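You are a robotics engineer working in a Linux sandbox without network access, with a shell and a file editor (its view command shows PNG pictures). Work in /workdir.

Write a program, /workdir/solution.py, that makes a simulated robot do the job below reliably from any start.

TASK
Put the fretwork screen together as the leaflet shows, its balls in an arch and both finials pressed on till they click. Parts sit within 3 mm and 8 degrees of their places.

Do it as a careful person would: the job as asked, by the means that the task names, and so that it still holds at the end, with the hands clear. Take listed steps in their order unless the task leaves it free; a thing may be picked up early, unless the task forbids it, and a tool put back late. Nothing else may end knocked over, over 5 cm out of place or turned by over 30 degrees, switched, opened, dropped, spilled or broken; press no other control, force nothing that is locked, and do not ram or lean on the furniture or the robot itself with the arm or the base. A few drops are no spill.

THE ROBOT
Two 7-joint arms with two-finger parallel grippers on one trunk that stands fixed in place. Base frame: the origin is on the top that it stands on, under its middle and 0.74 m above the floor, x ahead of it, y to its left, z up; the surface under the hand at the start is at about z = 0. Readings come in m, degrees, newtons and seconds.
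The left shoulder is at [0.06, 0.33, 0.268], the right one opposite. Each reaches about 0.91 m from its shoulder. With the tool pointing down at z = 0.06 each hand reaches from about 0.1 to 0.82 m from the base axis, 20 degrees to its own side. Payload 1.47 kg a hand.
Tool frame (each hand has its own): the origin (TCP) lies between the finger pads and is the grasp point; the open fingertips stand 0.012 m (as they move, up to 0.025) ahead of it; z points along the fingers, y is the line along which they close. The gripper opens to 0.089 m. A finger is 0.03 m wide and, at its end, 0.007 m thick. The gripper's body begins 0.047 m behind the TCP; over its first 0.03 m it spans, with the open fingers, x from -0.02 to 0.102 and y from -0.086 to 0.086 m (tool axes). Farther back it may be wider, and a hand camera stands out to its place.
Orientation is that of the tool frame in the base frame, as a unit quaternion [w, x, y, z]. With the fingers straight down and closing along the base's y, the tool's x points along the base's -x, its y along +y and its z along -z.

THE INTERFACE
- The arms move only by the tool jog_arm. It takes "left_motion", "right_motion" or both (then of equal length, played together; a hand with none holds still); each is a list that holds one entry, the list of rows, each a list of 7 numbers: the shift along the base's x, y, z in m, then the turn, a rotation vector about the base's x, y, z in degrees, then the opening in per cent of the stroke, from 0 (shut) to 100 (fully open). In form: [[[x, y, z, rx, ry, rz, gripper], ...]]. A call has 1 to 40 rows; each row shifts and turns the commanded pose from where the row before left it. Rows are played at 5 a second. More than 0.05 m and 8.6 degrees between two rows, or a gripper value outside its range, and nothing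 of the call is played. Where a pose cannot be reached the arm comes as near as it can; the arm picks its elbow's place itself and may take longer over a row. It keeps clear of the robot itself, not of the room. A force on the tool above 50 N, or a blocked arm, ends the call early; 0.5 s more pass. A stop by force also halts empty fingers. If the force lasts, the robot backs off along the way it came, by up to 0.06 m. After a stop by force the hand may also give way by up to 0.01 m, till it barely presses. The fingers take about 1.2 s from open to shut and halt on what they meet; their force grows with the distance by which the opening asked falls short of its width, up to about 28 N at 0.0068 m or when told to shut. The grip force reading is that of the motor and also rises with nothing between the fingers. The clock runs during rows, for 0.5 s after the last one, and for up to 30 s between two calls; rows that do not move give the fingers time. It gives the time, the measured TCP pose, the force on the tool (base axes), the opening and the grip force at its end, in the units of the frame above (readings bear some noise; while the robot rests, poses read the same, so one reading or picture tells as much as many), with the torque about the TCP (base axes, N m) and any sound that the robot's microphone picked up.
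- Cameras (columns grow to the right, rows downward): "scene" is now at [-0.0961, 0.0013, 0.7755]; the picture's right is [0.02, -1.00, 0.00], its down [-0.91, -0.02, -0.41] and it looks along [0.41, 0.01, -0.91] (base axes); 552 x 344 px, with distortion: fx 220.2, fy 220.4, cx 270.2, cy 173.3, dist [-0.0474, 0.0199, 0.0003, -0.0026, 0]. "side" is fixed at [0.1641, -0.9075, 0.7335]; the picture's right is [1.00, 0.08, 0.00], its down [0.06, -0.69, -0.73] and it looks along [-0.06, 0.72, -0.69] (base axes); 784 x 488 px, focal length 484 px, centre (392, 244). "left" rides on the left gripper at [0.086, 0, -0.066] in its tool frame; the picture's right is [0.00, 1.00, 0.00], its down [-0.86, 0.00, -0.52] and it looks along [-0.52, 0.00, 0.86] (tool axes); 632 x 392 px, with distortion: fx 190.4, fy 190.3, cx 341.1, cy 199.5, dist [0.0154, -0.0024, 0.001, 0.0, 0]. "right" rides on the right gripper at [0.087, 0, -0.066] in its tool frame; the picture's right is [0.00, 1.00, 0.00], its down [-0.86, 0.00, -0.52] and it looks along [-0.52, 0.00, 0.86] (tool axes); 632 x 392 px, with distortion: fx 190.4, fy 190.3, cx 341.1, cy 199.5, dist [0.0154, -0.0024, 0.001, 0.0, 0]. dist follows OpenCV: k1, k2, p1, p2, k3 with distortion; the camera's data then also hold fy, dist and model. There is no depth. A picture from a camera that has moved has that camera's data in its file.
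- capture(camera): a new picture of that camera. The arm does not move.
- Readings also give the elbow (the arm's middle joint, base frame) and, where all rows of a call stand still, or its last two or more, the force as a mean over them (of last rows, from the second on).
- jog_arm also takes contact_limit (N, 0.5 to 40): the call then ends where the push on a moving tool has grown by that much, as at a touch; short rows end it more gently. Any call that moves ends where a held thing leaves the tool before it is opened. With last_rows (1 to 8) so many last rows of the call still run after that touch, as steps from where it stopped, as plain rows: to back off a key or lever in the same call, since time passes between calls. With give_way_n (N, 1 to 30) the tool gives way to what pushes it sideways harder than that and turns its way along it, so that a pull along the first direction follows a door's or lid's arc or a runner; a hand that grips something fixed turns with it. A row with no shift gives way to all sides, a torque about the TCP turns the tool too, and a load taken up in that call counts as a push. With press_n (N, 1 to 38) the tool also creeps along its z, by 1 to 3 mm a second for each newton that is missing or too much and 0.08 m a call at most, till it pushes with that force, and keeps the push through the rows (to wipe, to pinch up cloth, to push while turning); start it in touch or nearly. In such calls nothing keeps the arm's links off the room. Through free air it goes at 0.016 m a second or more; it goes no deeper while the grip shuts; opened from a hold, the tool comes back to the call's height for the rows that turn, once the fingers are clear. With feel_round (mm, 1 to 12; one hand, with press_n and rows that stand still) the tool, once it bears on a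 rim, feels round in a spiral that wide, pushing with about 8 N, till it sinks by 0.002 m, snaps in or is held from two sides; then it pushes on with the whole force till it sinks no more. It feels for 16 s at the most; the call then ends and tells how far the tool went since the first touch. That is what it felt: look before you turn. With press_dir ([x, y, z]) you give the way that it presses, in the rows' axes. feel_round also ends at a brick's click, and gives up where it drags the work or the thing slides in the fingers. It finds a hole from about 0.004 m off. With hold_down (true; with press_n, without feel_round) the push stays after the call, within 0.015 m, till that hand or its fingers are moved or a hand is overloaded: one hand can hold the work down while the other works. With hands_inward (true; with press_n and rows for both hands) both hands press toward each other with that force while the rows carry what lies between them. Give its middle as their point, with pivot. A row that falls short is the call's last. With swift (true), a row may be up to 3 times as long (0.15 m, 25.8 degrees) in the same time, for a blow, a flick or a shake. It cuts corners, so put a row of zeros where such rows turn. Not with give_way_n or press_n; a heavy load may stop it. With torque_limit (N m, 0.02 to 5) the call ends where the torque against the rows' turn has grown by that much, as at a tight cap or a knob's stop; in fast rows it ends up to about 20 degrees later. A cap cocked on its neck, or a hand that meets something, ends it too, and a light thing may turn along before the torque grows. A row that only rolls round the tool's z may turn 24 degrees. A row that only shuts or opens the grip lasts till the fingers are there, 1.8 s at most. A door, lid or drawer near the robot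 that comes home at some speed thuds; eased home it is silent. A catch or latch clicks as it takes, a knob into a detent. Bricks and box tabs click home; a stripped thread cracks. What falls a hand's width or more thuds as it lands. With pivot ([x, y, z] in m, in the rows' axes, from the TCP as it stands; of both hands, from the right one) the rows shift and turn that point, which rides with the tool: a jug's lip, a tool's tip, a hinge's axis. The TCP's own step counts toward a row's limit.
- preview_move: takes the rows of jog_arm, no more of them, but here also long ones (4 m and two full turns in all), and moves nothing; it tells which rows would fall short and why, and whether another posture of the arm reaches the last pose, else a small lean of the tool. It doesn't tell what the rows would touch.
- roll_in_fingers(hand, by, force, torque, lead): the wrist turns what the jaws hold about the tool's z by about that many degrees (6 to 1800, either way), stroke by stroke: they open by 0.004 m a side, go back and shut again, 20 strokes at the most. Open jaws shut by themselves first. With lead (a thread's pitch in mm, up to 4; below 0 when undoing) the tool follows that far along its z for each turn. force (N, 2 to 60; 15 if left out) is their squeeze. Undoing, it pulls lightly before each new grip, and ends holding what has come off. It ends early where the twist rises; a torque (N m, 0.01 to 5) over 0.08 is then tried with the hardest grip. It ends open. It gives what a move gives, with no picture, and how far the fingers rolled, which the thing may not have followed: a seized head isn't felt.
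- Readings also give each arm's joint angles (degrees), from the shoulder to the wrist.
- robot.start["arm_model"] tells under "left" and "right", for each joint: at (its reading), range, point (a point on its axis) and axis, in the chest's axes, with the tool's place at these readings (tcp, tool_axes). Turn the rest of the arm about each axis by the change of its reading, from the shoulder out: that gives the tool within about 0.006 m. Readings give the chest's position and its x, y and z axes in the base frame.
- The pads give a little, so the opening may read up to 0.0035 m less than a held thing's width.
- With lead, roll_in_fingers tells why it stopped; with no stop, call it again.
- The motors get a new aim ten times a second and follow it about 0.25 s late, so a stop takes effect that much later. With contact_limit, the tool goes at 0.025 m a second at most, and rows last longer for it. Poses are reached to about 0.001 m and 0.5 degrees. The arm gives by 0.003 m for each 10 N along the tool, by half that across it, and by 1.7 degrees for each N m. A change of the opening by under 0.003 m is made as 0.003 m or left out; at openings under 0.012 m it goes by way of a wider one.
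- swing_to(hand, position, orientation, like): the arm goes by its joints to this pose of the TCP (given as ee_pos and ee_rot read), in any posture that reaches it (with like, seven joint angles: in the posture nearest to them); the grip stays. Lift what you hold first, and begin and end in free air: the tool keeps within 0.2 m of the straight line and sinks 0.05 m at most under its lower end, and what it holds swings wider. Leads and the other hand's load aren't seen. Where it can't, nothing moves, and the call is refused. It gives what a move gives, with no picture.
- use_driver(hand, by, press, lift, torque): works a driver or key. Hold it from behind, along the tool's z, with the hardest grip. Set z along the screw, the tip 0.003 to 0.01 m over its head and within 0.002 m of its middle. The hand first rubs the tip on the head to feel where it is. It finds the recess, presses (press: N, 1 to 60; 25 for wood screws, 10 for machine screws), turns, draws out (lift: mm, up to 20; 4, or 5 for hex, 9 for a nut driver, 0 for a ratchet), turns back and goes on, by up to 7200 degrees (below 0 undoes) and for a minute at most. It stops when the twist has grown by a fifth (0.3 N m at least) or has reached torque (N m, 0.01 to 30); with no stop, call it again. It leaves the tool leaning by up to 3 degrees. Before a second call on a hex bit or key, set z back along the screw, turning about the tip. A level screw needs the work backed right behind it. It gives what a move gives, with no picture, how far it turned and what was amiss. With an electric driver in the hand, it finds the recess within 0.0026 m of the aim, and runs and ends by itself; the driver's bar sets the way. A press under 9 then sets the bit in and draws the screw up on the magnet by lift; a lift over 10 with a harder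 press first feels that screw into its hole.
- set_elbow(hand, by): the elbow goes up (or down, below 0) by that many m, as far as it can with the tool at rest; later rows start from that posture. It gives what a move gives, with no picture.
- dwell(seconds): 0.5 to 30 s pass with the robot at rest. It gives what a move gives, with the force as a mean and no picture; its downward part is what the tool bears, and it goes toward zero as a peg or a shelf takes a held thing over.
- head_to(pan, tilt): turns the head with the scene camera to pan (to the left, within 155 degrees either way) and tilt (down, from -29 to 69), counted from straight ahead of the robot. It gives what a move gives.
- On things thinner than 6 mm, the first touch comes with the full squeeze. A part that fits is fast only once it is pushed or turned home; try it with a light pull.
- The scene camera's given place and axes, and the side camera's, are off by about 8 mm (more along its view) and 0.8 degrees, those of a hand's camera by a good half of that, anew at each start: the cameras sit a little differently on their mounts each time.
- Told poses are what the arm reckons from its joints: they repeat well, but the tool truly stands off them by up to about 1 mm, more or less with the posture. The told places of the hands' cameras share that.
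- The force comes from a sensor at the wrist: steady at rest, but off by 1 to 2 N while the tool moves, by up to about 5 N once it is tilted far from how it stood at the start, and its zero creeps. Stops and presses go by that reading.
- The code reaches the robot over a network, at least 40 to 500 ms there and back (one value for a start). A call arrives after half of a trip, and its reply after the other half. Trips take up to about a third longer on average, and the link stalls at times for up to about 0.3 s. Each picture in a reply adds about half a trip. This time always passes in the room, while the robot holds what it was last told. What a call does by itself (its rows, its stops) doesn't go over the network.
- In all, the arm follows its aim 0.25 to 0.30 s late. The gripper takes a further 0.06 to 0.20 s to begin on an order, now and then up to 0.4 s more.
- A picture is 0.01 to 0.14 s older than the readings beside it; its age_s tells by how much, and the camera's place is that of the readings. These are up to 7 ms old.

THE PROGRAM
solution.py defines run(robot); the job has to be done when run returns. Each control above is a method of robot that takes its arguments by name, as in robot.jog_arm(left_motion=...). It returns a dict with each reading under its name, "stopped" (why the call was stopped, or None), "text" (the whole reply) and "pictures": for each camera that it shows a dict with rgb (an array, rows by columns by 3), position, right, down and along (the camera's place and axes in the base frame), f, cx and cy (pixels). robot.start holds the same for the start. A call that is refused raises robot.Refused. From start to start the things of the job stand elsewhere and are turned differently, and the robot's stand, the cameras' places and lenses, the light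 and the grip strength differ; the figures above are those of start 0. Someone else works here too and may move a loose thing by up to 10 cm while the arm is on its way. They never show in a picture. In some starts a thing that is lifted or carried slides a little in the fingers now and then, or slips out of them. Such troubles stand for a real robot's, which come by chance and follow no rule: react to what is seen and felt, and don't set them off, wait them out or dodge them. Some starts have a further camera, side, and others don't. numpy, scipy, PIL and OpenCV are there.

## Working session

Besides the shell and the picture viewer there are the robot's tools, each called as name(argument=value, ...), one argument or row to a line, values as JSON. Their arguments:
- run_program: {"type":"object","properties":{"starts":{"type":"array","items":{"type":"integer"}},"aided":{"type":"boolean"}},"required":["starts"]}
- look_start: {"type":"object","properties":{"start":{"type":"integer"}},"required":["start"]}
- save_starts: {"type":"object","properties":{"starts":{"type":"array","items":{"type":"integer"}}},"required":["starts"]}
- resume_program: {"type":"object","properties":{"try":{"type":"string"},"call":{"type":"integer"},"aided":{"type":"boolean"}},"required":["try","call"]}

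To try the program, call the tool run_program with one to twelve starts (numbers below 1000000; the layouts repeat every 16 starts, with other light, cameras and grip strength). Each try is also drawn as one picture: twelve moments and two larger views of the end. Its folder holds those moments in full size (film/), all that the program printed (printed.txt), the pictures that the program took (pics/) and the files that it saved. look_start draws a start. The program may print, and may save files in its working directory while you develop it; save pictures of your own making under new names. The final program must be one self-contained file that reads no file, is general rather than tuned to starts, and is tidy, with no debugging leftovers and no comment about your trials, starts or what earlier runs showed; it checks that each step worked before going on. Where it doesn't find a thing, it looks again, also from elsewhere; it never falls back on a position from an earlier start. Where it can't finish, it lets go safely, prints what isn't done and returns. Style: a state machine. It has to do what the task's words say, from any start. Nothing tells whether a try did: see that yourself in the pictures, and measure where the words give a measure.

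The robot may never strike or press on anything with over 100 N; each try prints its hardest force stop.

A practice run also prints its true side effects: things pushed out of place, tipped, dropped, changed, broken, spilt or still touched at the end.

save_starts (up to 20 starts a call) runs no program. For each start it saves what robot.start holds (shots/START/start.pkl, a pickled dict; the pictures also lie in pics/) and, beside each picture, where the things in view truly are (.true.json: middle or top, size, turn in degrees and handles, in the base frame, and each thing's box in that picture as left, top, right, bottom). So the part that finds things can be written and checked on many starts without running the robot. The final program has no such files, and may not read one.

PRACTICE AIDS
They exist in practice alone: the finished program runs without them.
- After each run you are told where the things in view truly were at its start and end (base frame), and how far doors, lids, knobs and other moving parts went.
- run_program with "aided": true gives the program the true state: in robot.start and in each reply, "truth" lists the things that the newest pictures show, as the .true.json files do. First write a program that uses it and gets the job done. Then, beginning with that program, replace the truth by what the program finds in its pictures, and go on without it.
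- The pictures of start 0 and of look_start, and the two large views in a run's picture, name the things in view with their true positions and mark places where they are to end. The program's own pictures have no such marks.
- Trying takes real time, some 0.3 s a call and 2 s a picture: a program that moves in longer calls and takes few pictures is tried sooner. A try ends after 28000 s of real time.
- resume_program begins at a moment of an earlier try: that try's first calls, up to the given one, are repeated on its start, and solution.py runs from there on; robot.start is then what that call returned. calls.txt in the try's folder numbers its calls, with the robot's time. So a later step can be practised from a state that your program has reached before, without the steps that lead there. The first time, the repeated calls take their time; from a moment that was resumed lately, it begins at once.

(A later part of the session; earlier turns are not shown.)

View /workdir/tmp/a.png

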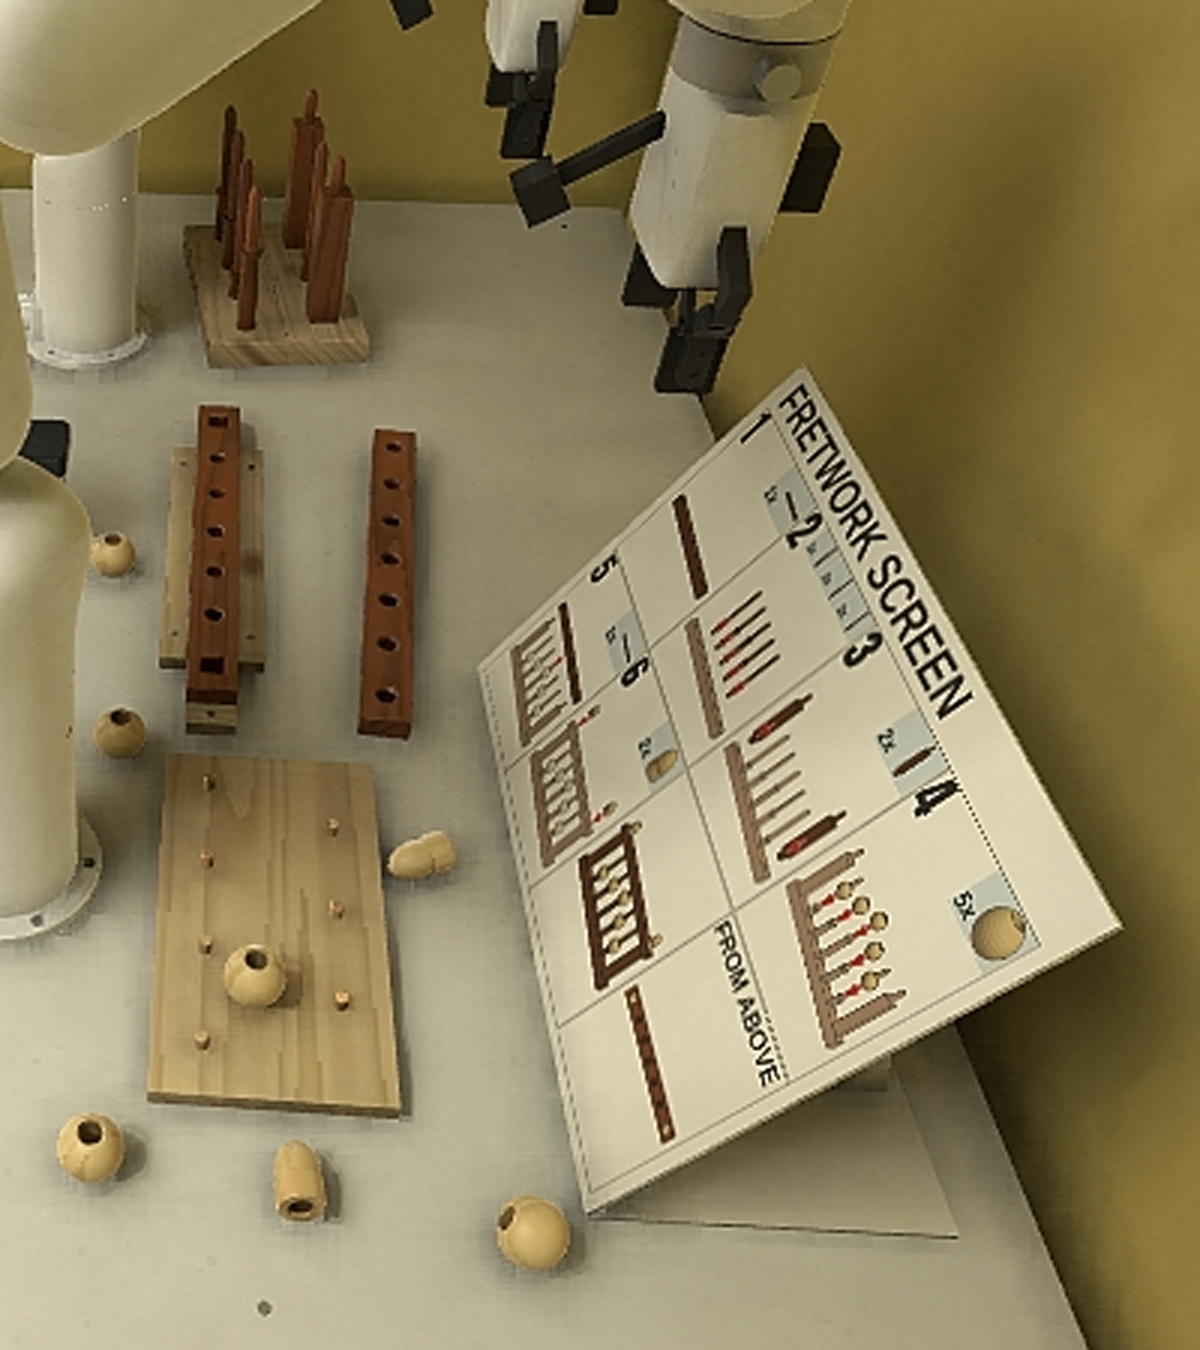

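View /workdir/tmp/b.png

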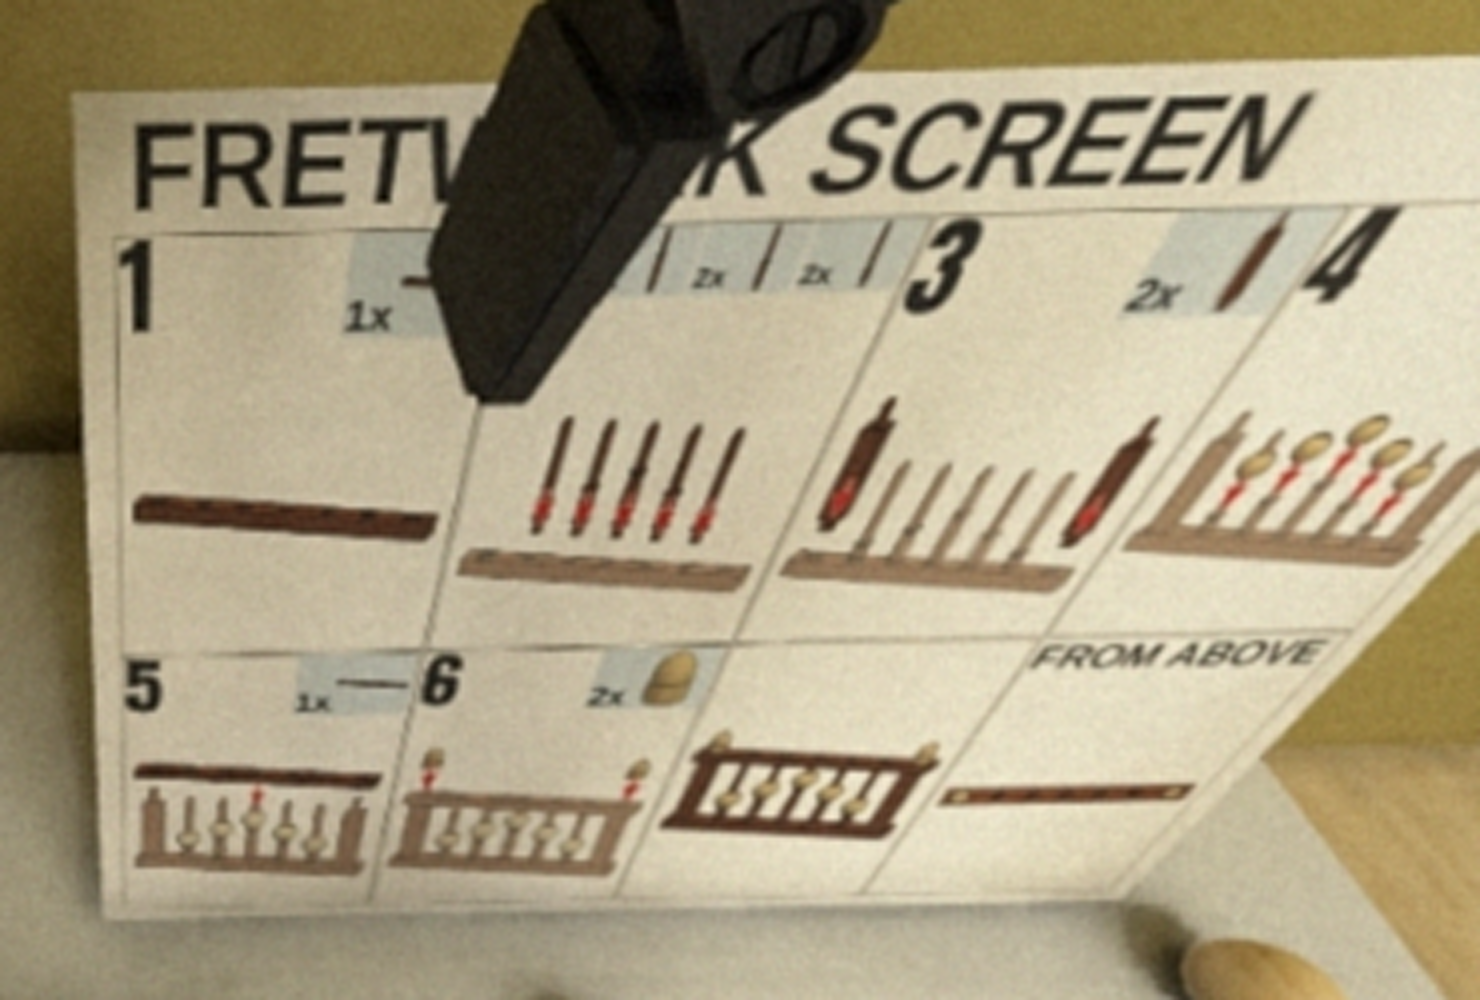

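View /workdir/tmp/c.png

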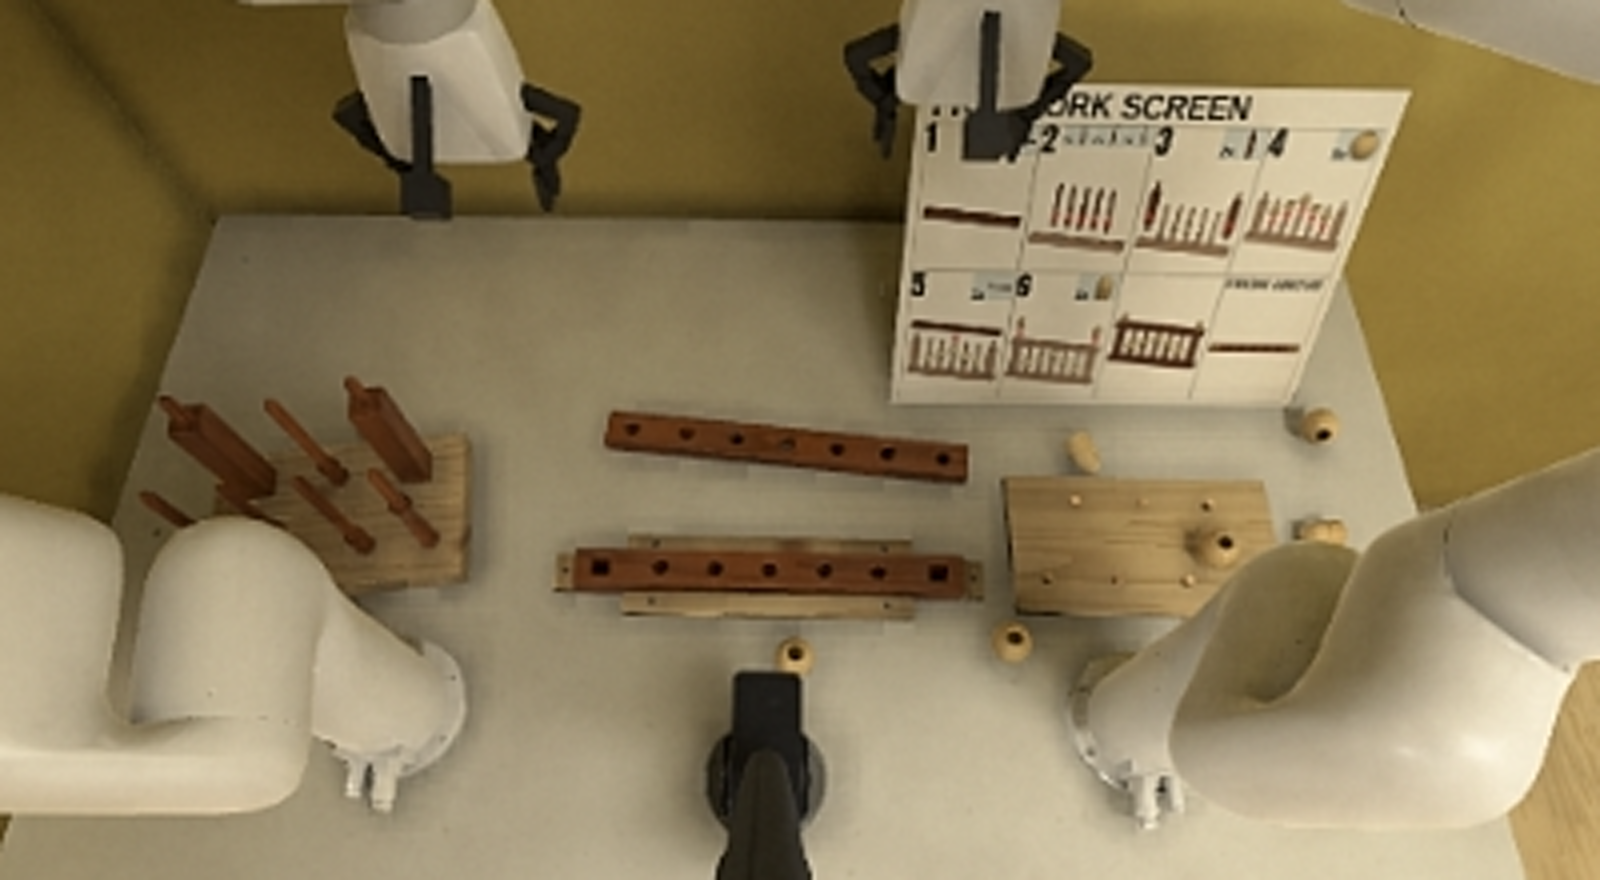

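```bash
cd /workdir; cat > tmp/summ.py <<'E'
import json,pickle,sys,numpy as np,cv2
for s in range(16):
    d=pickle.load(open(f'shots/{s}/start.pkl','rb'))
    print('==',s,d['left_ee_pos'],d['right_ee_pos'],d['chest position'],d['head pan, tilt'],list(d['pictures']), [ (c,p['rgb'].shape,p['f']) for c,p in d['pictures'].items()])
    t=json.load(open(f'shots/{s}/pics/000_scene.true.json'))['things']
    for x in sorted(t,key=lambda x:x['name']):
        print('   ',x['name'],x['centre'],x['size'],x['yaw'],x['tilt'])
E
python3 tmp/summ.py; python3 -c "
import cv2,numpy as np
for k in range(2):
    ims=[]
    for s in range(k*8,k*8+8):
        im=cv2.imread(f'shots/{s}/pics/000_scene.png')
        h,w=im.shape[:2]
        im=cv2.resize(im[int(h*.1):int(h*.8),int(w*.12):int(w*.88)],(880,504),interpolation=cv2.INTER_CUBIC)
        cv2.putText(im,str(s),(10,30),0,1,(0,0,255),2)
        ims.append(im)
    cv2.imwrite(f'tmp/m{k}.png',np.vstack([np.hstack(ims[i:i+2]) for i in range(0,8,2)]))
"
```

```text
== 0 [0.4051, 0.2243, 0.2725] [0.4439, -0.1315, 0.292] [0.0, -0.0001, 0.268] [1.1, 65.9] ['scene', 'right', 'left', 'side'] [('scene', (344, 552, 3), 220.2), ('right', (392, 632, 3), 190.4), ('left', (392, 632, 3), 190.4), ('side', (488, 784, 3), 484.1)]
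    acorn finial [0.242, -0.533, 0.012] [0.026, 0.026, 0.04] 28.0 96
    acorn finial [0.323, -0.312, 0.012] [0.026, 0.026, 0.04] 139.0 96
    end post [0.266, 0.491, 0.095] [0.028, 0.028, 0.176] -82.0 0
    end post [0.285, 0.342, 0.095] [0.028, 0.028, 0.176] -82.0 0
    high spindle [0.213, 0.317, 0.086] [0.02, 0.02, 0.157] -82.0 0
    leaflet [0.484, -0.329, 0.133] [0.42, 0.193, 0.265] -89.0 0
    low spindle [0.205, 0.377, 0.086] [0.02, 0.02, 0.157] -82.0 0
    low spindle [0.276, 0.416, 0.086] [0.02, 0.02, 0.157] -82.0 0
    maple ball [0.11, -0.024, 0.016] [0.035, 0.035, 0.032] -161.0 0
    maple ball [0.128, -0.219, 0.016] [0.035, 0.035, 0.032] -135.0 0
    maple ball [0.219, -0.42, 0.028] [0.035, 0.035, 0.032] -123.0 0
    maple ball [0.36, -0.559, 0.017] [0.035, 0.035, 0.032] -100.0 65
    maple ball [0.132, -0.528, 0.016] [0.035, 0.035, 0.032] 92.0 0
    middle spindle [0.189, 0.496, 0.086] [0.02, 0.02, 0.157] -82.0 0
    middle spindle [0.197, 0.436, 0.086] [0.02, 0.02, 0.157] -82.0 0
    top rail [0.327, -0.015, 0.009] [0.36, 0.036, 0.018] 85.0 0
== 1 [0.4463, 0.1233, 0.2724] [0.3916, -0.2465, 0.3161] [-0.0001, 0.0002, 0.2679] [-5.6, 63.7] ['scene', 'right', 'left', 'side'] [('scene', (344, 552, 3), 231.7), ('right', (392, 632, 3), 190.4), ('left', (392, 632, 3), 190.4), ('side', (488, 784, 3), 670.4)]
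    acorn finial [0.145, -0.237, 0.012] [0.026, 0.026, 0.04] -88.0 96
    acorn finial [0.347, -0.486, 0.012] [0.026, 0.026, 0.04] 169.0 97
    end post [0.373, 0.357, 0.095] [0.028, 0.028, 0.176] -98.0 0
    end post [0.352, 0.209, 0.095] [0.028, 0.028, 0.176] -98.0 0
    high spindle [0.275, 0.204, 0.086] [0.02, 0.02, 0.157] -98.0 0
    leaflet [0.48, -0.408, 0.133] [0.42, 0.193, 0.265] -89.0 0
    low spindle [0.284, 0.264, 0.086] [0.02, 0.02, 0.157] -98.0 0
    low spindle [0.362, 0.283, 0.086] [0.02, 0.02, 0.157] -98.0 0
    maple ball [0.123, -0.451, 0.016] [0.035, 0.035, 0.032] -41.0 0
    maple ball [0.33, -0.292, 0.016] [0.035, 0.035, 0.032] -33.0 0
    maple ball [0.119, -0.554, 0.016] [0.035, 0.035, 0.032] -144.0 0
    maple ball [0.192, -0.578, 0.016] [0.035, 0.035, 0.032] 120.0 0
    maple ball [0.208, -0.454, 0.028] [0.035, 0.035, 0.032] -155.0 0
    middle spindle [0.301, 0.383, 0.086] [0.02, 0.02, 0.157] -98.0 0
    middle spindle [0.292, 0.323, 0.086] [0.02, 0.02, 0.157] -98.0 0
    top rail [0.275, -0.041, 0.009] [0.36, 0.036, 0.018] -94.0 0
== 2 [0.4621, -0.0256, 0.326] [0.0679, -0.7304, 0.3473] [-0.0, -0.0001, 0.2682] [-17.1, 65.3] ['scene', 'right', 'left', 'side'] [('scene', (344, 552, 3), 235.9), ('right', (392, 632, 3), 190.4), ('left', (392, 632, 3), 190.4), ('side', (488, 784, 3), 670.4)]
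    acorn finial [0.231, -0.415, 0.024] [0.026, 0.026, 0.04] 37.0 96
    acorn finial [0.116, -0.574, 0.012] [0.026, 0.026, 0.04] 104.0 96
    end post [0.25, 0.283, 0.095] [0.028, 0.028, 0.176] -89.0 0
    end post [0.251, 0.133, 0.095] [0.028, 0.028, 0.176] -89.0 0
    high spindle [0.176, 0.117, 0.086] [0.02, 0.02, 0.157] -89.0 0
    leaflet [0.477, -0.375, 0.133] [0.42, 0.193, 0.265] -90.0 0
    low spindle [0.176, 0.177, 0.086] [0.02, 0.02, 0.157] -89.0 0
    low spindle [0.25, 0.208, 0.086] [0.02, 0.02, 0.157] -89.0 0
    maple ball [0.163, -0.69, 0.016] [0.035, 0.035, 0.032] -172.0 0
    maple ball [0.278, -0.544, 0.028] [0.035, 0.035, 0.032] -159.0 0
    maple ball [0.323, -0.636, 0.016] [0.035, 0.035, 0.032] -2.0 0
    maple ball [0.329, -0.431, 0.016] [0.035, 0.035, 0.032] -46.0 0
    maple ball [0.119, -0.481, 0.016] [0.035, 0.035, 0.032] -176.0 0
    middle spindle [0.175, 0.297, 0.086] [0.02, 0.02, 0.157] -89.0 0
    middle spindle [0.175, 0.237, 0.086] [0.02, 0.02, 0.157] -89.0 0
    top rail [0.296, -0.132, 0.009] [0.36, 0.036, 0.018] -89.0 0
== 3 [0.514, 0.018, 0.2512] [0.0977, -0.7286, 0.2772] [-0.0001, -0.0001, 0.268] [-3.0, 66.0] ['scene', 'right', 'left', 'side'] [('scene', (344, 552, 3), 231.1), ('right', (392, 632, 3), 190.4), ('left', (392, 632, 3), 190.4), ('side', (488, 784, 3), 670.4)]
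    acorn finial [0.114, -0.416, 0.012] [0.026, 0.026, 0.04] 86.0 96
    acorn finial [0.13, -0.522, 0.012] [0.026, 0.026, 0.04] 110.0 96
    bottom rail [0.19, -0.05, 0.013] [0.36, 0.036, 0.026] -90.0 0
    end post [0.247, 0.367, 0.095] [0.028, 0.028, 0.176] -83.0 0
    end post [0.264, 0.219, 0.095] [0.028, 0.028, 0.176] -83.0 0
    high spindle [0.192, 0.195, 0.086] [0.02, 0.02, 0.157] -83.0 0
    low spindle [0.185, 0.254, 0.086] [0.02, 0.02, 0.157] -83.0 0
    low spindle [0.256, 0.293, 0.086] [0.02, 0.02, 0.157] -83.0 0
    maple ball [0.122, -0.249, 0.016] [0.035, 0.035, 0.032] -165.0 0
    maple ball [0.246, -0.493, 0.028] [0.035, 0.035, 0.032] 59.0 0
    maple ball [0.256, -0.324, 0.028] [0.035, 0.035, 0.032] -31.0 0
    maple ball [0.328, -0.436, 0.016] [0.035, 0.035, 0.032] 79.0 0
    maple ball [0.242, -0.577, 0.016] [0.035, 0.035, 0.032] -156.0 0
    middle spindle [0.171, 0.374, 0.086] [0.02, 0.02, 0.157] -83.0 0
    middle spindle [0.178, 0.314, 0.086] [0.02, 0.02, 0.157] -83.0 0
    top rail [0.26, -0.038, 0.009] [0.36, 0.036, 0.018] -95.0 0
== 4 [0.3877, -0.055, 0.3022] [0.434, -0.3293, 0.3027] [0.0002, 0.0001, 0.268] [-14.2, 64.6] ['scene', 'right', 'left', 'side'] [('scene', (344, 552, 3), 288.9), ('right', (392, 632, 3), 190.4), ('left', (392, 632, 3), 190.4), ('side', (488, 784, 3), 670.4)]
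    acorn finial [0.279, -0.146, 0.012] [0.026, 0.026, 0.04] -177.0 96
    acorn finial [0.343, -0.416, 0.012] [0.026, 0.026, 0.04] -144.0 96
    end post [0.28, 0.329, 0.095] [0.028, 0.028, 0.176] -80.0 0
    end post [0.306, 0.181, 0.095] [0.028, 0.028, 0.176] -80.0 0
    high spindle [0.235, 0.154, 0.086] [0.02, 0.02, 0.157] -80.0 0
    leaflet [0.505, -0.366, 0.133] [0.42, 0.193, 0.265] -90.0 0
    low spindle [0.225, 0.213, 0.086] [0.02, 0.02, 0.157] -80.0 0
    low spindle [0.293, 0.255, 0.086] [0.02, 0.02, 0.157] -80.0 0
    maple ball [0.265, -0.266, 0.017] [0.035, 0.035, 0.032] -39.0 65
    maple ball [0.114, -0.495, 0.016] [0.035, 0.035, 0.032] -162.0 0
    maple ball [0.139, -0.591, 0.016] [0.035, 0.035, 0.032] 80.0 0
    maple ball [0.205, -0.676, 0.016] [0.035, 0.035, 0.032] -5.0 0
    maple ball [0.219, -0.438, 0.028] [0.035, 0.035, 0.032] -153.0 0
    middle spindle [0.204, 0.331, 0.086] [0.02, 0.02, 0.157] -80.0 0
    middle spindle [0.214, 0.272, 0.086] [0.02, 0.02, 0.157] -80.0 0
    top rail [0.356, -0.122, 0.009] [0.36, 0.036, 0.018] 90.0 0
== 5 [0.4529, -0.0924, 0.2763] [0.068, -0.7302, 0.2529] [-0.0001, -0.0001, 0.268] [-15.5, 59.8] ['scene', 'right', 'left', 'side'] [('scene', (344, 552, 3), 256.9), ('right', (392, 632, 3), 190.4), ('left', (392, 632, 3), 190.4), ('side', (488, 784, 3), 670.4)]
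    acorn finial [0.271, -0.671, 0.012] [0.026, 0.026, 0.04] -121.0 96
    acorn finial [0.137, -0.551, 0.012] [0.026, 0.026, 0.04] 11.0 96
    end post [0.342, 0.307, 0.095] [0.028, 0.028, 0.176] -101.0 0
    end post [0.314, 0.16, 0.095] [0.028, 0.028, 0.176] -101.0 0
    high spindle [0.238, 0.159, 0.086] [0.02, 0.02, 0.157] -101.0 0
    low spindle [0.249, 0.218, 0.086] [0.02, 0.02, 0.157] -101.0 0
    low spindle [0.328, 0.233, 0.086] [0.02, 0.02, 0.157] -101.0 0
    maple ball [0.201, -0.366, 0.02] [0.035, 0.035, 0.032] 179.0 57
    maple ball [0.339, -0.418, 0.016] [0.035, 0.035, 0.032] 123.0 0
    maple ball [0.185, -0.658, 0.016] [0.035, 0.035, 0.032] 168.0 0
    maple ball [0.342, -0.482, 0.016] [0.035, 0.035, 0.032] 55.0 0
    maple ball [0.105, -0.635, 0.016] [0.035, 0.035, 0.032] -60.0 0
    middle spindle [0.272, 0.336, 0.086] [0.02, 0.02, 0.157] -101.0 0
    middle spindle [0.26, 0.277, 0.086] [0.02, 0.02, 0.157] -101.0 0
    peg board [0.23, -0.51, 0.011] [0.26, 0.14, 0.022] -90.0 0
    top rail [0.297, -0.111, 0.009] [0.36, 0.036, 0.018] -91.0 0
== 6 [0.4603, -0.0488, 0.2552] [0.0681, -0.7306, 0.3288] [-0.0001, 0.0001, 0.2681] [-17.7, 64.0] ['scene', 'right', 'left', 'side'] [('scene', (344, 552, 3), 274.2), ('right', (392, 632, 3), 190.4), ('left', (392, 632, 3), 190.4), ('side', (488, 784, 3), 433.6)]
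    acorn finial [0.145, -0.583, 0.02] [0.026, 0.026, 0.04] 158.0 0
    acorn finial [0.351, -0.471, 0.012] [0.026, 0.026, 0.04] 15.0 96
    bottom rail [0.19, -0.15, 0.013] [0.36, 0.036, 0.026] -90.0 0
    end post [0.241, 0.295, 0.095] [0.028, 0.028, 0.176] -84.0 0
    end post [0.256, 0.146, 0.095] [0.028, 0.028, 0.176] -84.0 0
    high spindle [0.183, 0.123, 0.086] [0.02, 0.02, 0.157] -84.0 0
    low spindle [0.177, 0.183, 0.086] [0.02, 0.02, 0.157] -84.0 0
    low spindle [0.249, 0.22, 0.086] [0.02, 0.02, 0.157] -84.0 0
    maple ball [0.275, -0.178, 0.016] [0.035, 0.035, 0.032] -65.0 0
    maple ball [0.247, -0.559, 0.028] [0.035, 0.035, 0.032] 13.0 0
    maple ball [0.122, -0.502, 0.016] [0.035, 0.035, 0.032] -43.0 0
    maple ball [0.198, -0.736, 0.017] [0.035, 0.035, 0.032] -1.0 90
    maple ball [0.145, -0.651, 0.016] [0.035, 0.035, 0.032] -31.0 0
    middle spindle [0.165, 0.302, 0.086] [0.02, 0.02, 0.157] -84.0 0
    middle spindle [0.171, 0.243, 0.086] [0.02, 0.02, 0.157] -84.0 0
    top rail [0.481, 0.059, 0.009] [0.36, 0.036, 0.018] -86.0 0
== 7 [0.0682, 0.7303, 0.2987] [0.3842, 0.0742, 0.3447] [-0.0002, 0.0001, 0.2681] [17.2, 64.3] ['scene', 'right', 'left', 'side'] [('scene', (344, 552, 3), 287.1), ('right', (392, 632, 3), 190.4), ('left', (392, 632, 3), 190.4), ('side', (488, 784, 3), 500.9)]
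    acorn finial [0.117, 0.023, 0.012] [0.026, 0.026, 0.04] -79.0 96
    acorn finial [0.125, -0.112, 0.012] [0.026, 0.026, 0.04] 76.0 96
    end post [0.285, 0.578, 0.095] [0.028, 0.028, 0.176] -113.0 0
    end post [0.226, 0.44, 0.095] [0.028, 0.028, 0.176] -113.0 0
    high spindle [0.151, 0.456, 0.086] [0.02, 0.02, 0.157] -113.0 0
    leaflet [0.494, -0.1, 0.133] [0.42, 0.193, 0.265] -87.0 0
    low spindle [0.175, 0.511, 0.086] [0.02, 0.02, 0.157] -113.0 0
    low spindle [0.256, 0.509, 0.086] [0.02, 0.02, 0.157] -113.0 0
    maple ball [0.353, 0.185, 0.016] [0.035, 0.035, 0.032] 118.0 0
    maple ball [0.356, -0.207, 0.016] [0.035, 0.035, 0.032] 162.0 180
    maple ball [0.326, -0.263, 0.016] [0.035, 0.035, 0.032] 13.0 0
    maple ball [0.256, -0.382, 0.016] [0.035, 0.035, 0.032] 141.0 0
    maple ball [0.272, -0.302, 0.028] [0.035, 0.035, 0.032] -9.0 0
    middle spindle [0.222, 0.621, 0.086] [0.02, 0.02, 0.157] -113.0 0
    middle spindle [0.198, 0.566, 0.086] [0.02, 0.02, 0.157] -113.0 0
    top rail [0.275, 0.147, 0.009] [0.36, 0.036, 0.018] -83.0 0
== 8 [0.3413, 0.312, 0.3521] [0.3863, -0.0658, 0.3253] [-0.0001, -0.0002, 0.2681] [2.7, 63.0] ['scene', 'right', 'left', 'side'] [('scene', (344, 552, 3), 223.6), ('right', (392, 632, 3), 190.4), ('left', (392, 632, 3), 190.4), ('side', (488, 784, 3), 490.3)]
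    acorn finial [0.315, -0.411, 0.024] [0.026, 0.026, 0.04] 103.0 96
    acorn finial [0.097, -0.128, 0.012] [0.026, 0.026, 0.04] -53.0 96
    end post [0.25, 0.548, 0.095] [0.028, 0.028, 0.176] -63.0 0
    end post [0.318, 0.415, 0.095] [0.028, 0.028, 0.176] -63.0 0
    high spindle [0.258, 0.367, 0.086] [0.02, 0.02, 0.157] -63.0 0
    leaflet [0.486, -0.24, 0.133] [0.42, 0.193, 0.265] -96.0 0
    low spindle [0.231, 0.421, 0.086] [0.02, 0.02, 0.157] -63.0 0
    low spindle [0.284, 0.481, 0.086] [0.02, 0.02, 0.157] -63.0 0
    maple ball [0.095, 0.075, 0.016] [0.035, 0.035, 0.032] -137.0 0
    maple ball [0.234, -0.195, 0.028] [0.035, 0.035, 0.032] 166.0 0
    maple ball [0.168, -0.361, 0.017] [0.035, 0.035, 0.032] -106.0 115
    maple ball [0.116, -0.249, 0.016] [0.035, 0.035, 0.032] -89.0 0
    maple ball [0.227, -0.489, 0.016] [0.035, 0.035, 0.032] 139.0 0
    middle spindle [0.177, 0.528, 0.086] [0.02, 0.02, 0.157] -63.0 0
    middle spindle [0.204, 0.474, 0.086] [0.02, 0.02, 0.157] -63.0 0
    top rail [0.426, 0.148, 0.009] [0.36, 0.036, 0.018] 40.0 0
== 9 [0.4615, -0.0322, 0.3007] [0.1187, -0.726, 0.3278] [0.0, 0.0002, 0.2681] [-12.0, 59.8] ['scene', 'right', 'left', 'side'] [('scene', (344, 552, 3), 288.9), ('right', (392, 632, 3), 190.4), ('left', (392, 632, 3), 190.4), ('side', (488, 784, 3), 486.5)]
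    acorn finial [0.318, -0.316, 0.012] [0.026, 0.026, 0.04] -36.0 96
    acorn finial [0.22, -0.642, 0.012] [0.026, 0.026, 0.04] 45.0 98
    end post [0.416, 0.347, 0.095] [0.028, 0.028, 0.176] -105.0 0
    end post [0.377, 0.202, 0.095] [0.028, 0.028, 0.176] -105.0 0
    high spindle [0.301, 0.207, 0.086] [0.02, 0.02, 0.157] -105.0 0
    leaflet [0.514, -0.339, 0.133] [0.42, 0.193, 0.265] -90.0 0
    low spindle [0.316, 0.265, 0.086] [0.02, 0.02, 0.157] -105.0 0
    low spindle [0.397, 0.274, 0.086] [0.02, 0.02, 0.157] -105.0 0
    maple ball [0.197, -0.577, 0.028] [0.035, 0.035, 0.032] -174.0 2
    maple ball [0.262, -0.434, 0.028] [0.035, 0.035, 0.032] -113.0 0
    maple ball [0.336, -0.563, 0.016] [0.035, 0.035, 0.032] -117.0 0
    maple ball [0.337, -0.475, 0.016] [0.035, 0.035, 0.032] 34.0 0
    maple ball [0.119, -0.574, 0.016] [0.035, 0.035, 0.032] 170.0 0
    middle spindle [0.348, 0.381, 0.086] [0.02, 0.02, 0.157] -105.0 0
    middle spindle [0.332, 0.323, 0.086] [0.02, 0.02, 0.157] -105.0 0
    top rail [0.307, -0.078, 0.009] [0.36, 0.036, 0.018] -88.0 0
== 10 [0.4107, 0.2133, 0.2851] [0.2839, -0.6622, 0.285] [0.0001, 0.0, 0.268] [-5.5, 64.0] ['scene', 'right', 'left', 'side'] [('scene', (344, 552, 3), 300.8), ('right', (392, 632, 3), 190.4), ('left', (392, 632, 3), 190.4), ('side', (488, 784, 3), 670.4)]
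    acorn finial [0.125, -0.224, 0.012] [0.026, 0.026, 0.04] -170.0 96
    acorn finial [0.258, -0.516, 0.024] [0.026, 0.026, 0.04] -93.0 96
    drying block [0.302, 0.339, 0.013] [0.24, 0.15, 0.026] -110.0 0
    end post [0.363, 0.397, 0.095] [0.028, 0.028, 0.176] -110.0 0
    end post [0.312, 0.256, 0.095] [0.028, 0.028, 0.176] -110.0 0
    high spindle [0.236, 0.267, 0.086] [0.02, 0.02, 0.157] -110.0 0
    low spindle [0.257, 0.324, 0.086] [0.02, 0.02, 0.157] -110.0 0
    low spindle [0.337, 0.326, 0.086] [0.02, 0.02, 0.157] -110.0 0
    maple ball [0.327, -0.552, 0.016] [0.035, 0.035, 0.032] -33.0 0
    maple ball [0.304, -0.245, 0.016] [0.035, 0.035, 0.032] 131.0 0
    maple ball [0.154, -0.577, 0.016] [0.035, 0.035, 0.032] -172.0 0
    maple ball [0.122, -0.496, 0.016] [0.035, 0.035, 0.032] 92.0 0
    maple ball [0.174, -0.282, 0.028] [0.035, 0.035, 0.032] -73.0 0
    middle spindle [0.297, 0.437, 0.086] [0.02, 0.02, 0.157] -110.0 0
    middle spindle [0.277, 0.38, 0.086] [0.02, 0.02, 0.157] -110.0 0
    top rail [0.323, -0.016, 0.009] [0.36, 0.036, 0.018] -90.0 0
== 11 [0.4629, -0.0007, 0.2988] [0.4336, -0.3301, 0.2981] [-0.0001, 0.0, 0.2678] [-16.6, 58.7] ['scene', 'right', 'left', 'side'] [('scene', (344, 552, 3), 220.7), ('right', (392, 632, 3), 190.4), ('left', (392, 632, 3), 190.4), ('side', (488, 784, 3), 670.4)]
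    acorn finial [0.255, -0.622, 0.024] [0.026, 0.026, 0.04] -118.0 96
    acorn finial [0.109, -0.459, 0.012] [0.026, 0.026, 0.04] -84.0 96
    end post [0.326, 0.307, 0.095] [0.028, 0.028, 0.176] -112.0 0
    end post [0.27, 0.168, 0.095] [0.028, 0.028, 0.176] -112.0 0
    high spindle [0.195, 0.181, 0.086] [0.02, 0.02, 0.157] -112.0 0
    leaflet [0.488, -0.374, 0.133] [0.42, 0.193, 0.265] -96.0 0
    low spindle [0.217, 0.237, 0.086] [0.02, 0.02, 0.157] -112.0 0
    low spindle [0.298, 0.237, 0.086] [0.02, 0.02, 0.157] -112.0 0
    maple ball [0.116, -0.42, 0.017] [0.035, 0.035, 0.032] 54.0 115
    maple ball [0.108, -0.588, 0.016] [0.035, 0.035, 0.032] -10.0 0
    maple ball [0.324, -0.542, 0.016] [0.035, 0.035, 0.032] 52.0 0
    maple ball [0.273, -0.676, 0.016] [0.035, 0.035, 0.032] 168.0 0
    maple ball [0.306, -0.317, 0.016] [0.035, 0.035, 0.032] 156.0 0
    middle spindle [0.261, 0.349, 0.086] [0.02, 0.02, 0.157] -112.0 0
    middle spindle [0.239, 0.293, 0.086] [0.02, 0.02, 0.157] -112.0 0
    top rail [0.311, -0.092, 0.009] [0.36, 0.036, 0.018] 97.0 0
== 12 [0.4545, -0.0884, 0.2918] [0.0685, -0.7305, 0.2918] [0.0001, -0.0001, 0.2679] [-17.3, 60.9] ['scene', 'right', 'left', 'side'] [('scene', (344, 552, 3), 275.9), ('right', (392, 632, 3), 190.4), ('left', (392, 632, 3), 190.4), ('side', (488, 784, 3), 581.2)]
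    acorn finial [0.229, -0.661, 0.012] [0.026, 0.026, 0.04] 37.0 96
    acorn finial [0.09, -0.456, 0.012] [0.026, 0.026, 0.04] 69.0 96
    end post [0.31, 0.296, 0.095] [0.028, 0.028, 0.176] -62.0 0
    end post [0.38, 0.163, 0.095] [0.028, 0.028, 0.176] -62.0 0
    high spindle [0.321, 0.115, 0.086] [0.02, 0.02, 0.157] -62.0 0
    leaflet [0.483, -0.363, 0.133] [0.42, 0.193, 0.265] -91.0 0
    low spindle [0.292, 0.168, 0.086] [0.02, 0.02, 0.157] -62.0 0
    low spindle [0.345, 0.229, 0.086] [0.02, 0.02, 0.157] -62.0 0
    maple ball [0.34, -0.54, 0.016] [0.035, 0.035, 0.032] -125.0 0
    maple ball [0.334, -0.463, 0.016] [0.035, 0.035, 0.032] 45.0 0
    maple ball [0.347, -0.655, 0.016] [0.035, 0.035, 0.032] 180.0 180
    maple ball [0.135, -0.688, 0.016] [0.035, 0.035, 0.032] 139.0 0
    maple ball [0.108, -0.606, 0.016] [0.035, 0.035, 0.032] 105.0 0
    middle spindle [0.236, 0.274, 0.086] [0.02, 0.02, 0.157] -62.0 0
    middle spindle [0.264, 0.221, 0.086] [0.02, 0.02, 0.157] -62.0 0
    top rail [0.312, -0.146, 0.009] [0.36, 0.036, 0.018] -91.0 0
== 13 [0.4627, -0.0052, 0.3212] [0.0683, -0.7303, 0.3439] [-0.0001, 0.0001, 0.2681] [-17.6, 62.1] ['scene', 'right', 'left', 'side'] [('scene', (344, 552, 3), 253.9), ('right', (392, 632, 3), 190.4), ('left', (392, 632, 3), 190.4), ('side', (488, 784, 3), 485.7)]
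    acorn finial [0.349, -0.323, 0.012] [0.026, 0.026, 0.04] -82.0 96
    acorn finial [0.106, -0.474, 0.012] [0.026, 0.026, 0.04] -144.0 96
    drying block [0.308, 0.19, 0.013] [0.24, 0.15, 0.026] -80.0 0
    end post [0.331, 0.271, 0.095] [0.028, 0.028, 0.176] -80.0 0
    end post [0.358, 0.123, 0.095] [0.028, 0.028, 0.176] -80.0 0
    high spindle [0.287, 0.095, 0.086] [0.02, 0.02, 0.157] -80.0 0
    low spindle [0.277, 0.154, 0.086] [0.02, 0.02, 0.157] -80.0 0
    low spindle [0.345, 0.197, 0.086] [0.02, 0.02, 0.157] -80.0 0
    maple ball [0.126, -0.192, 0.016] [0.035, 0.035, 0.032] 133.0 0
    maple ball [0.111, -0.619, 0.016] [0.035, 0.035, 0.032] 24.0 0
    maple ball [0.343, -0.555, 0.016] [0.035, 0.035, 0.032] 158.0 0
    maple ball [0.188, -0.583, 0.028] [0.035, 0.035, 0.032] 0.0 0
    maple ball [0.246, -0.415, 0.028] [0.035, 0.035, 0.032] 55.0 0
    middle spindle [0.255, 0.272, 0.086] [0.02, 0.02, 0.157] -80.0 0
    middle spindle [0.266, 0.213, 0.086] [0.02, 0.02, 0.157] -80.0 0
    top rail [0.257, -0.159, 0.009] [0.36, 0.036, 0.018] -90.0 0
== 14 [0.458, 0.0655, 0.3446] [0.1423, -0.7215, 0.2814] [0.0, -0.0, 0.268] [-6.1, 62.3] ['scene', 'right', 'left', 'side'] [('scene', (344, 552, 3), 297.2), ('right', (392, 632, 3), 190.4), ('left', (392, 632, 3), 190.4), ('side', (488, 784, 3), 562.8)]
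    acorn finial [0.243, -0.528, 0.024] [0.026, 0.026, 0.04] -54.0 96
    acorn finial [0.173, -0.582, 0.012] [0.026, 0.026, 0.04] -170.0 96
    end post [0.276, 0.434, 0.095] [0.028, 0.028, 0.176] -58.0 0
    end post [0.355, 0.307, 0.095] [0.028, 0.028, 0.176] -58.0 0
    high spindle [0.299, 0.255, 0.086] [0.02, 0.02, 0.157] -58.0 0
    low spindle [0.268, 0.306, 0.086] [0.02, 0.02, 0.157] -58.0 0
    low spindle [0.316, 0.371, 0.086] [0.02, 0.02, 0.157] -58.0 0
    maple ball [0.246, -0.263, 0.016] [0.035, 0.035, 0.032] -23.0 1
    maple ball [0.24, -0.584, 0.016] [0.035, 0.035, 0.032] 72.0 0
    maple ball [0.331, -0.451, 0.016] [0.035, 0.035, 0.032] 135.0 0
    maple ball [0.318, -0.354, 0.016] [0.035, 0.035, 0.032] -136.0 0
    maple ball [0.34, -0.546, 0.016] [0.035, 0.035, 0.032] 25.0 0
    middle spindle [0.205, 0.408, 0.086] [0.02, 0.02, 0.157] -58.0 0
    middle spindle [0.236, 0.357, 0.086] [0.02, 0.02, 0.157] -58.0 0
    peg board [0.23, -0.41, 0.011] [0.26, 0.14, 0.022] -90.0 0
    top rail [0.305, 0.003, 0.009] [0.36, 0.036, 0.018] -92.0 0
== 15 [0.4038, 0.4976, 0.2767] [0.4627, -0.0168, 0.2456] [-0.0002, 0.0001, 0.2682] [11.3, 64.4] ['scene', 'right', 'left', 'side'] [('scene', (344, 552, 3), 252.0), ('right', (392, 632, 3), 190.4), ('left', (392, 632, 3), 190.4), ('side', (488, 784, 3), 575.1)]
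    acorn finial [0.22, -0.281, 0.024] [0.026, 0.026, 0.04] 76.0 96
    acorn finial [0.093, -0.168, 0.012] [0.026, 0.026, 0.04] 82.0 96
    end post [0.376, 0.588, 0.095] [0.028, 0.028, 0.176] -83.0 0
    end post [0.395, 0.44, 0.095] [0.028, 0.028, 0.176] -83.0 0
    high spindle [0.323, 0.415, 0.086] [0.02, 0.02, 0.157] -83.0 0
    leaflet [0.506, -0.176, 0.133] [0.42, 0.193, 0.265] -90.0 0
    low spindle [0.315, 0.475, 0.086] [0.02, 0.02, 0.157] -83.0 0
    low spindle [0.385, 0.514, 0.086] [0.02, 0.02, 0.157] -83.0 0
    maple ball [0.351, 0.158, 0.016] [0.035, 0.035, 0.032] 178.0 0
    maple ball [0.341, -0.211, 0.016] [0.035, 0.035, 0.032] 100.0 0
    maple ball [0.091, -0.061, 0.016] [0.035, 0.035, 0.032] -180.0 0
    maple ball [0.096, -0.232, 0.016] [0.035, 0.035, 0.032] 86.0 0
    maple ball [0.263, -0.354, 0.016] [0.035, 0.035, 0.032] 165.0 0
    middle spindle [0.299, 0.594, 0.086] [0.02, 0.02, 0.157] -83.0 0
    middle spindle [0.307, 0.534, 0.086] [0.02, 0.02, 0.157] -83.0 0
    top rail [0.279, 0.143, 0.009] [0.36, 0.036, 0.018] -85.0 0
```

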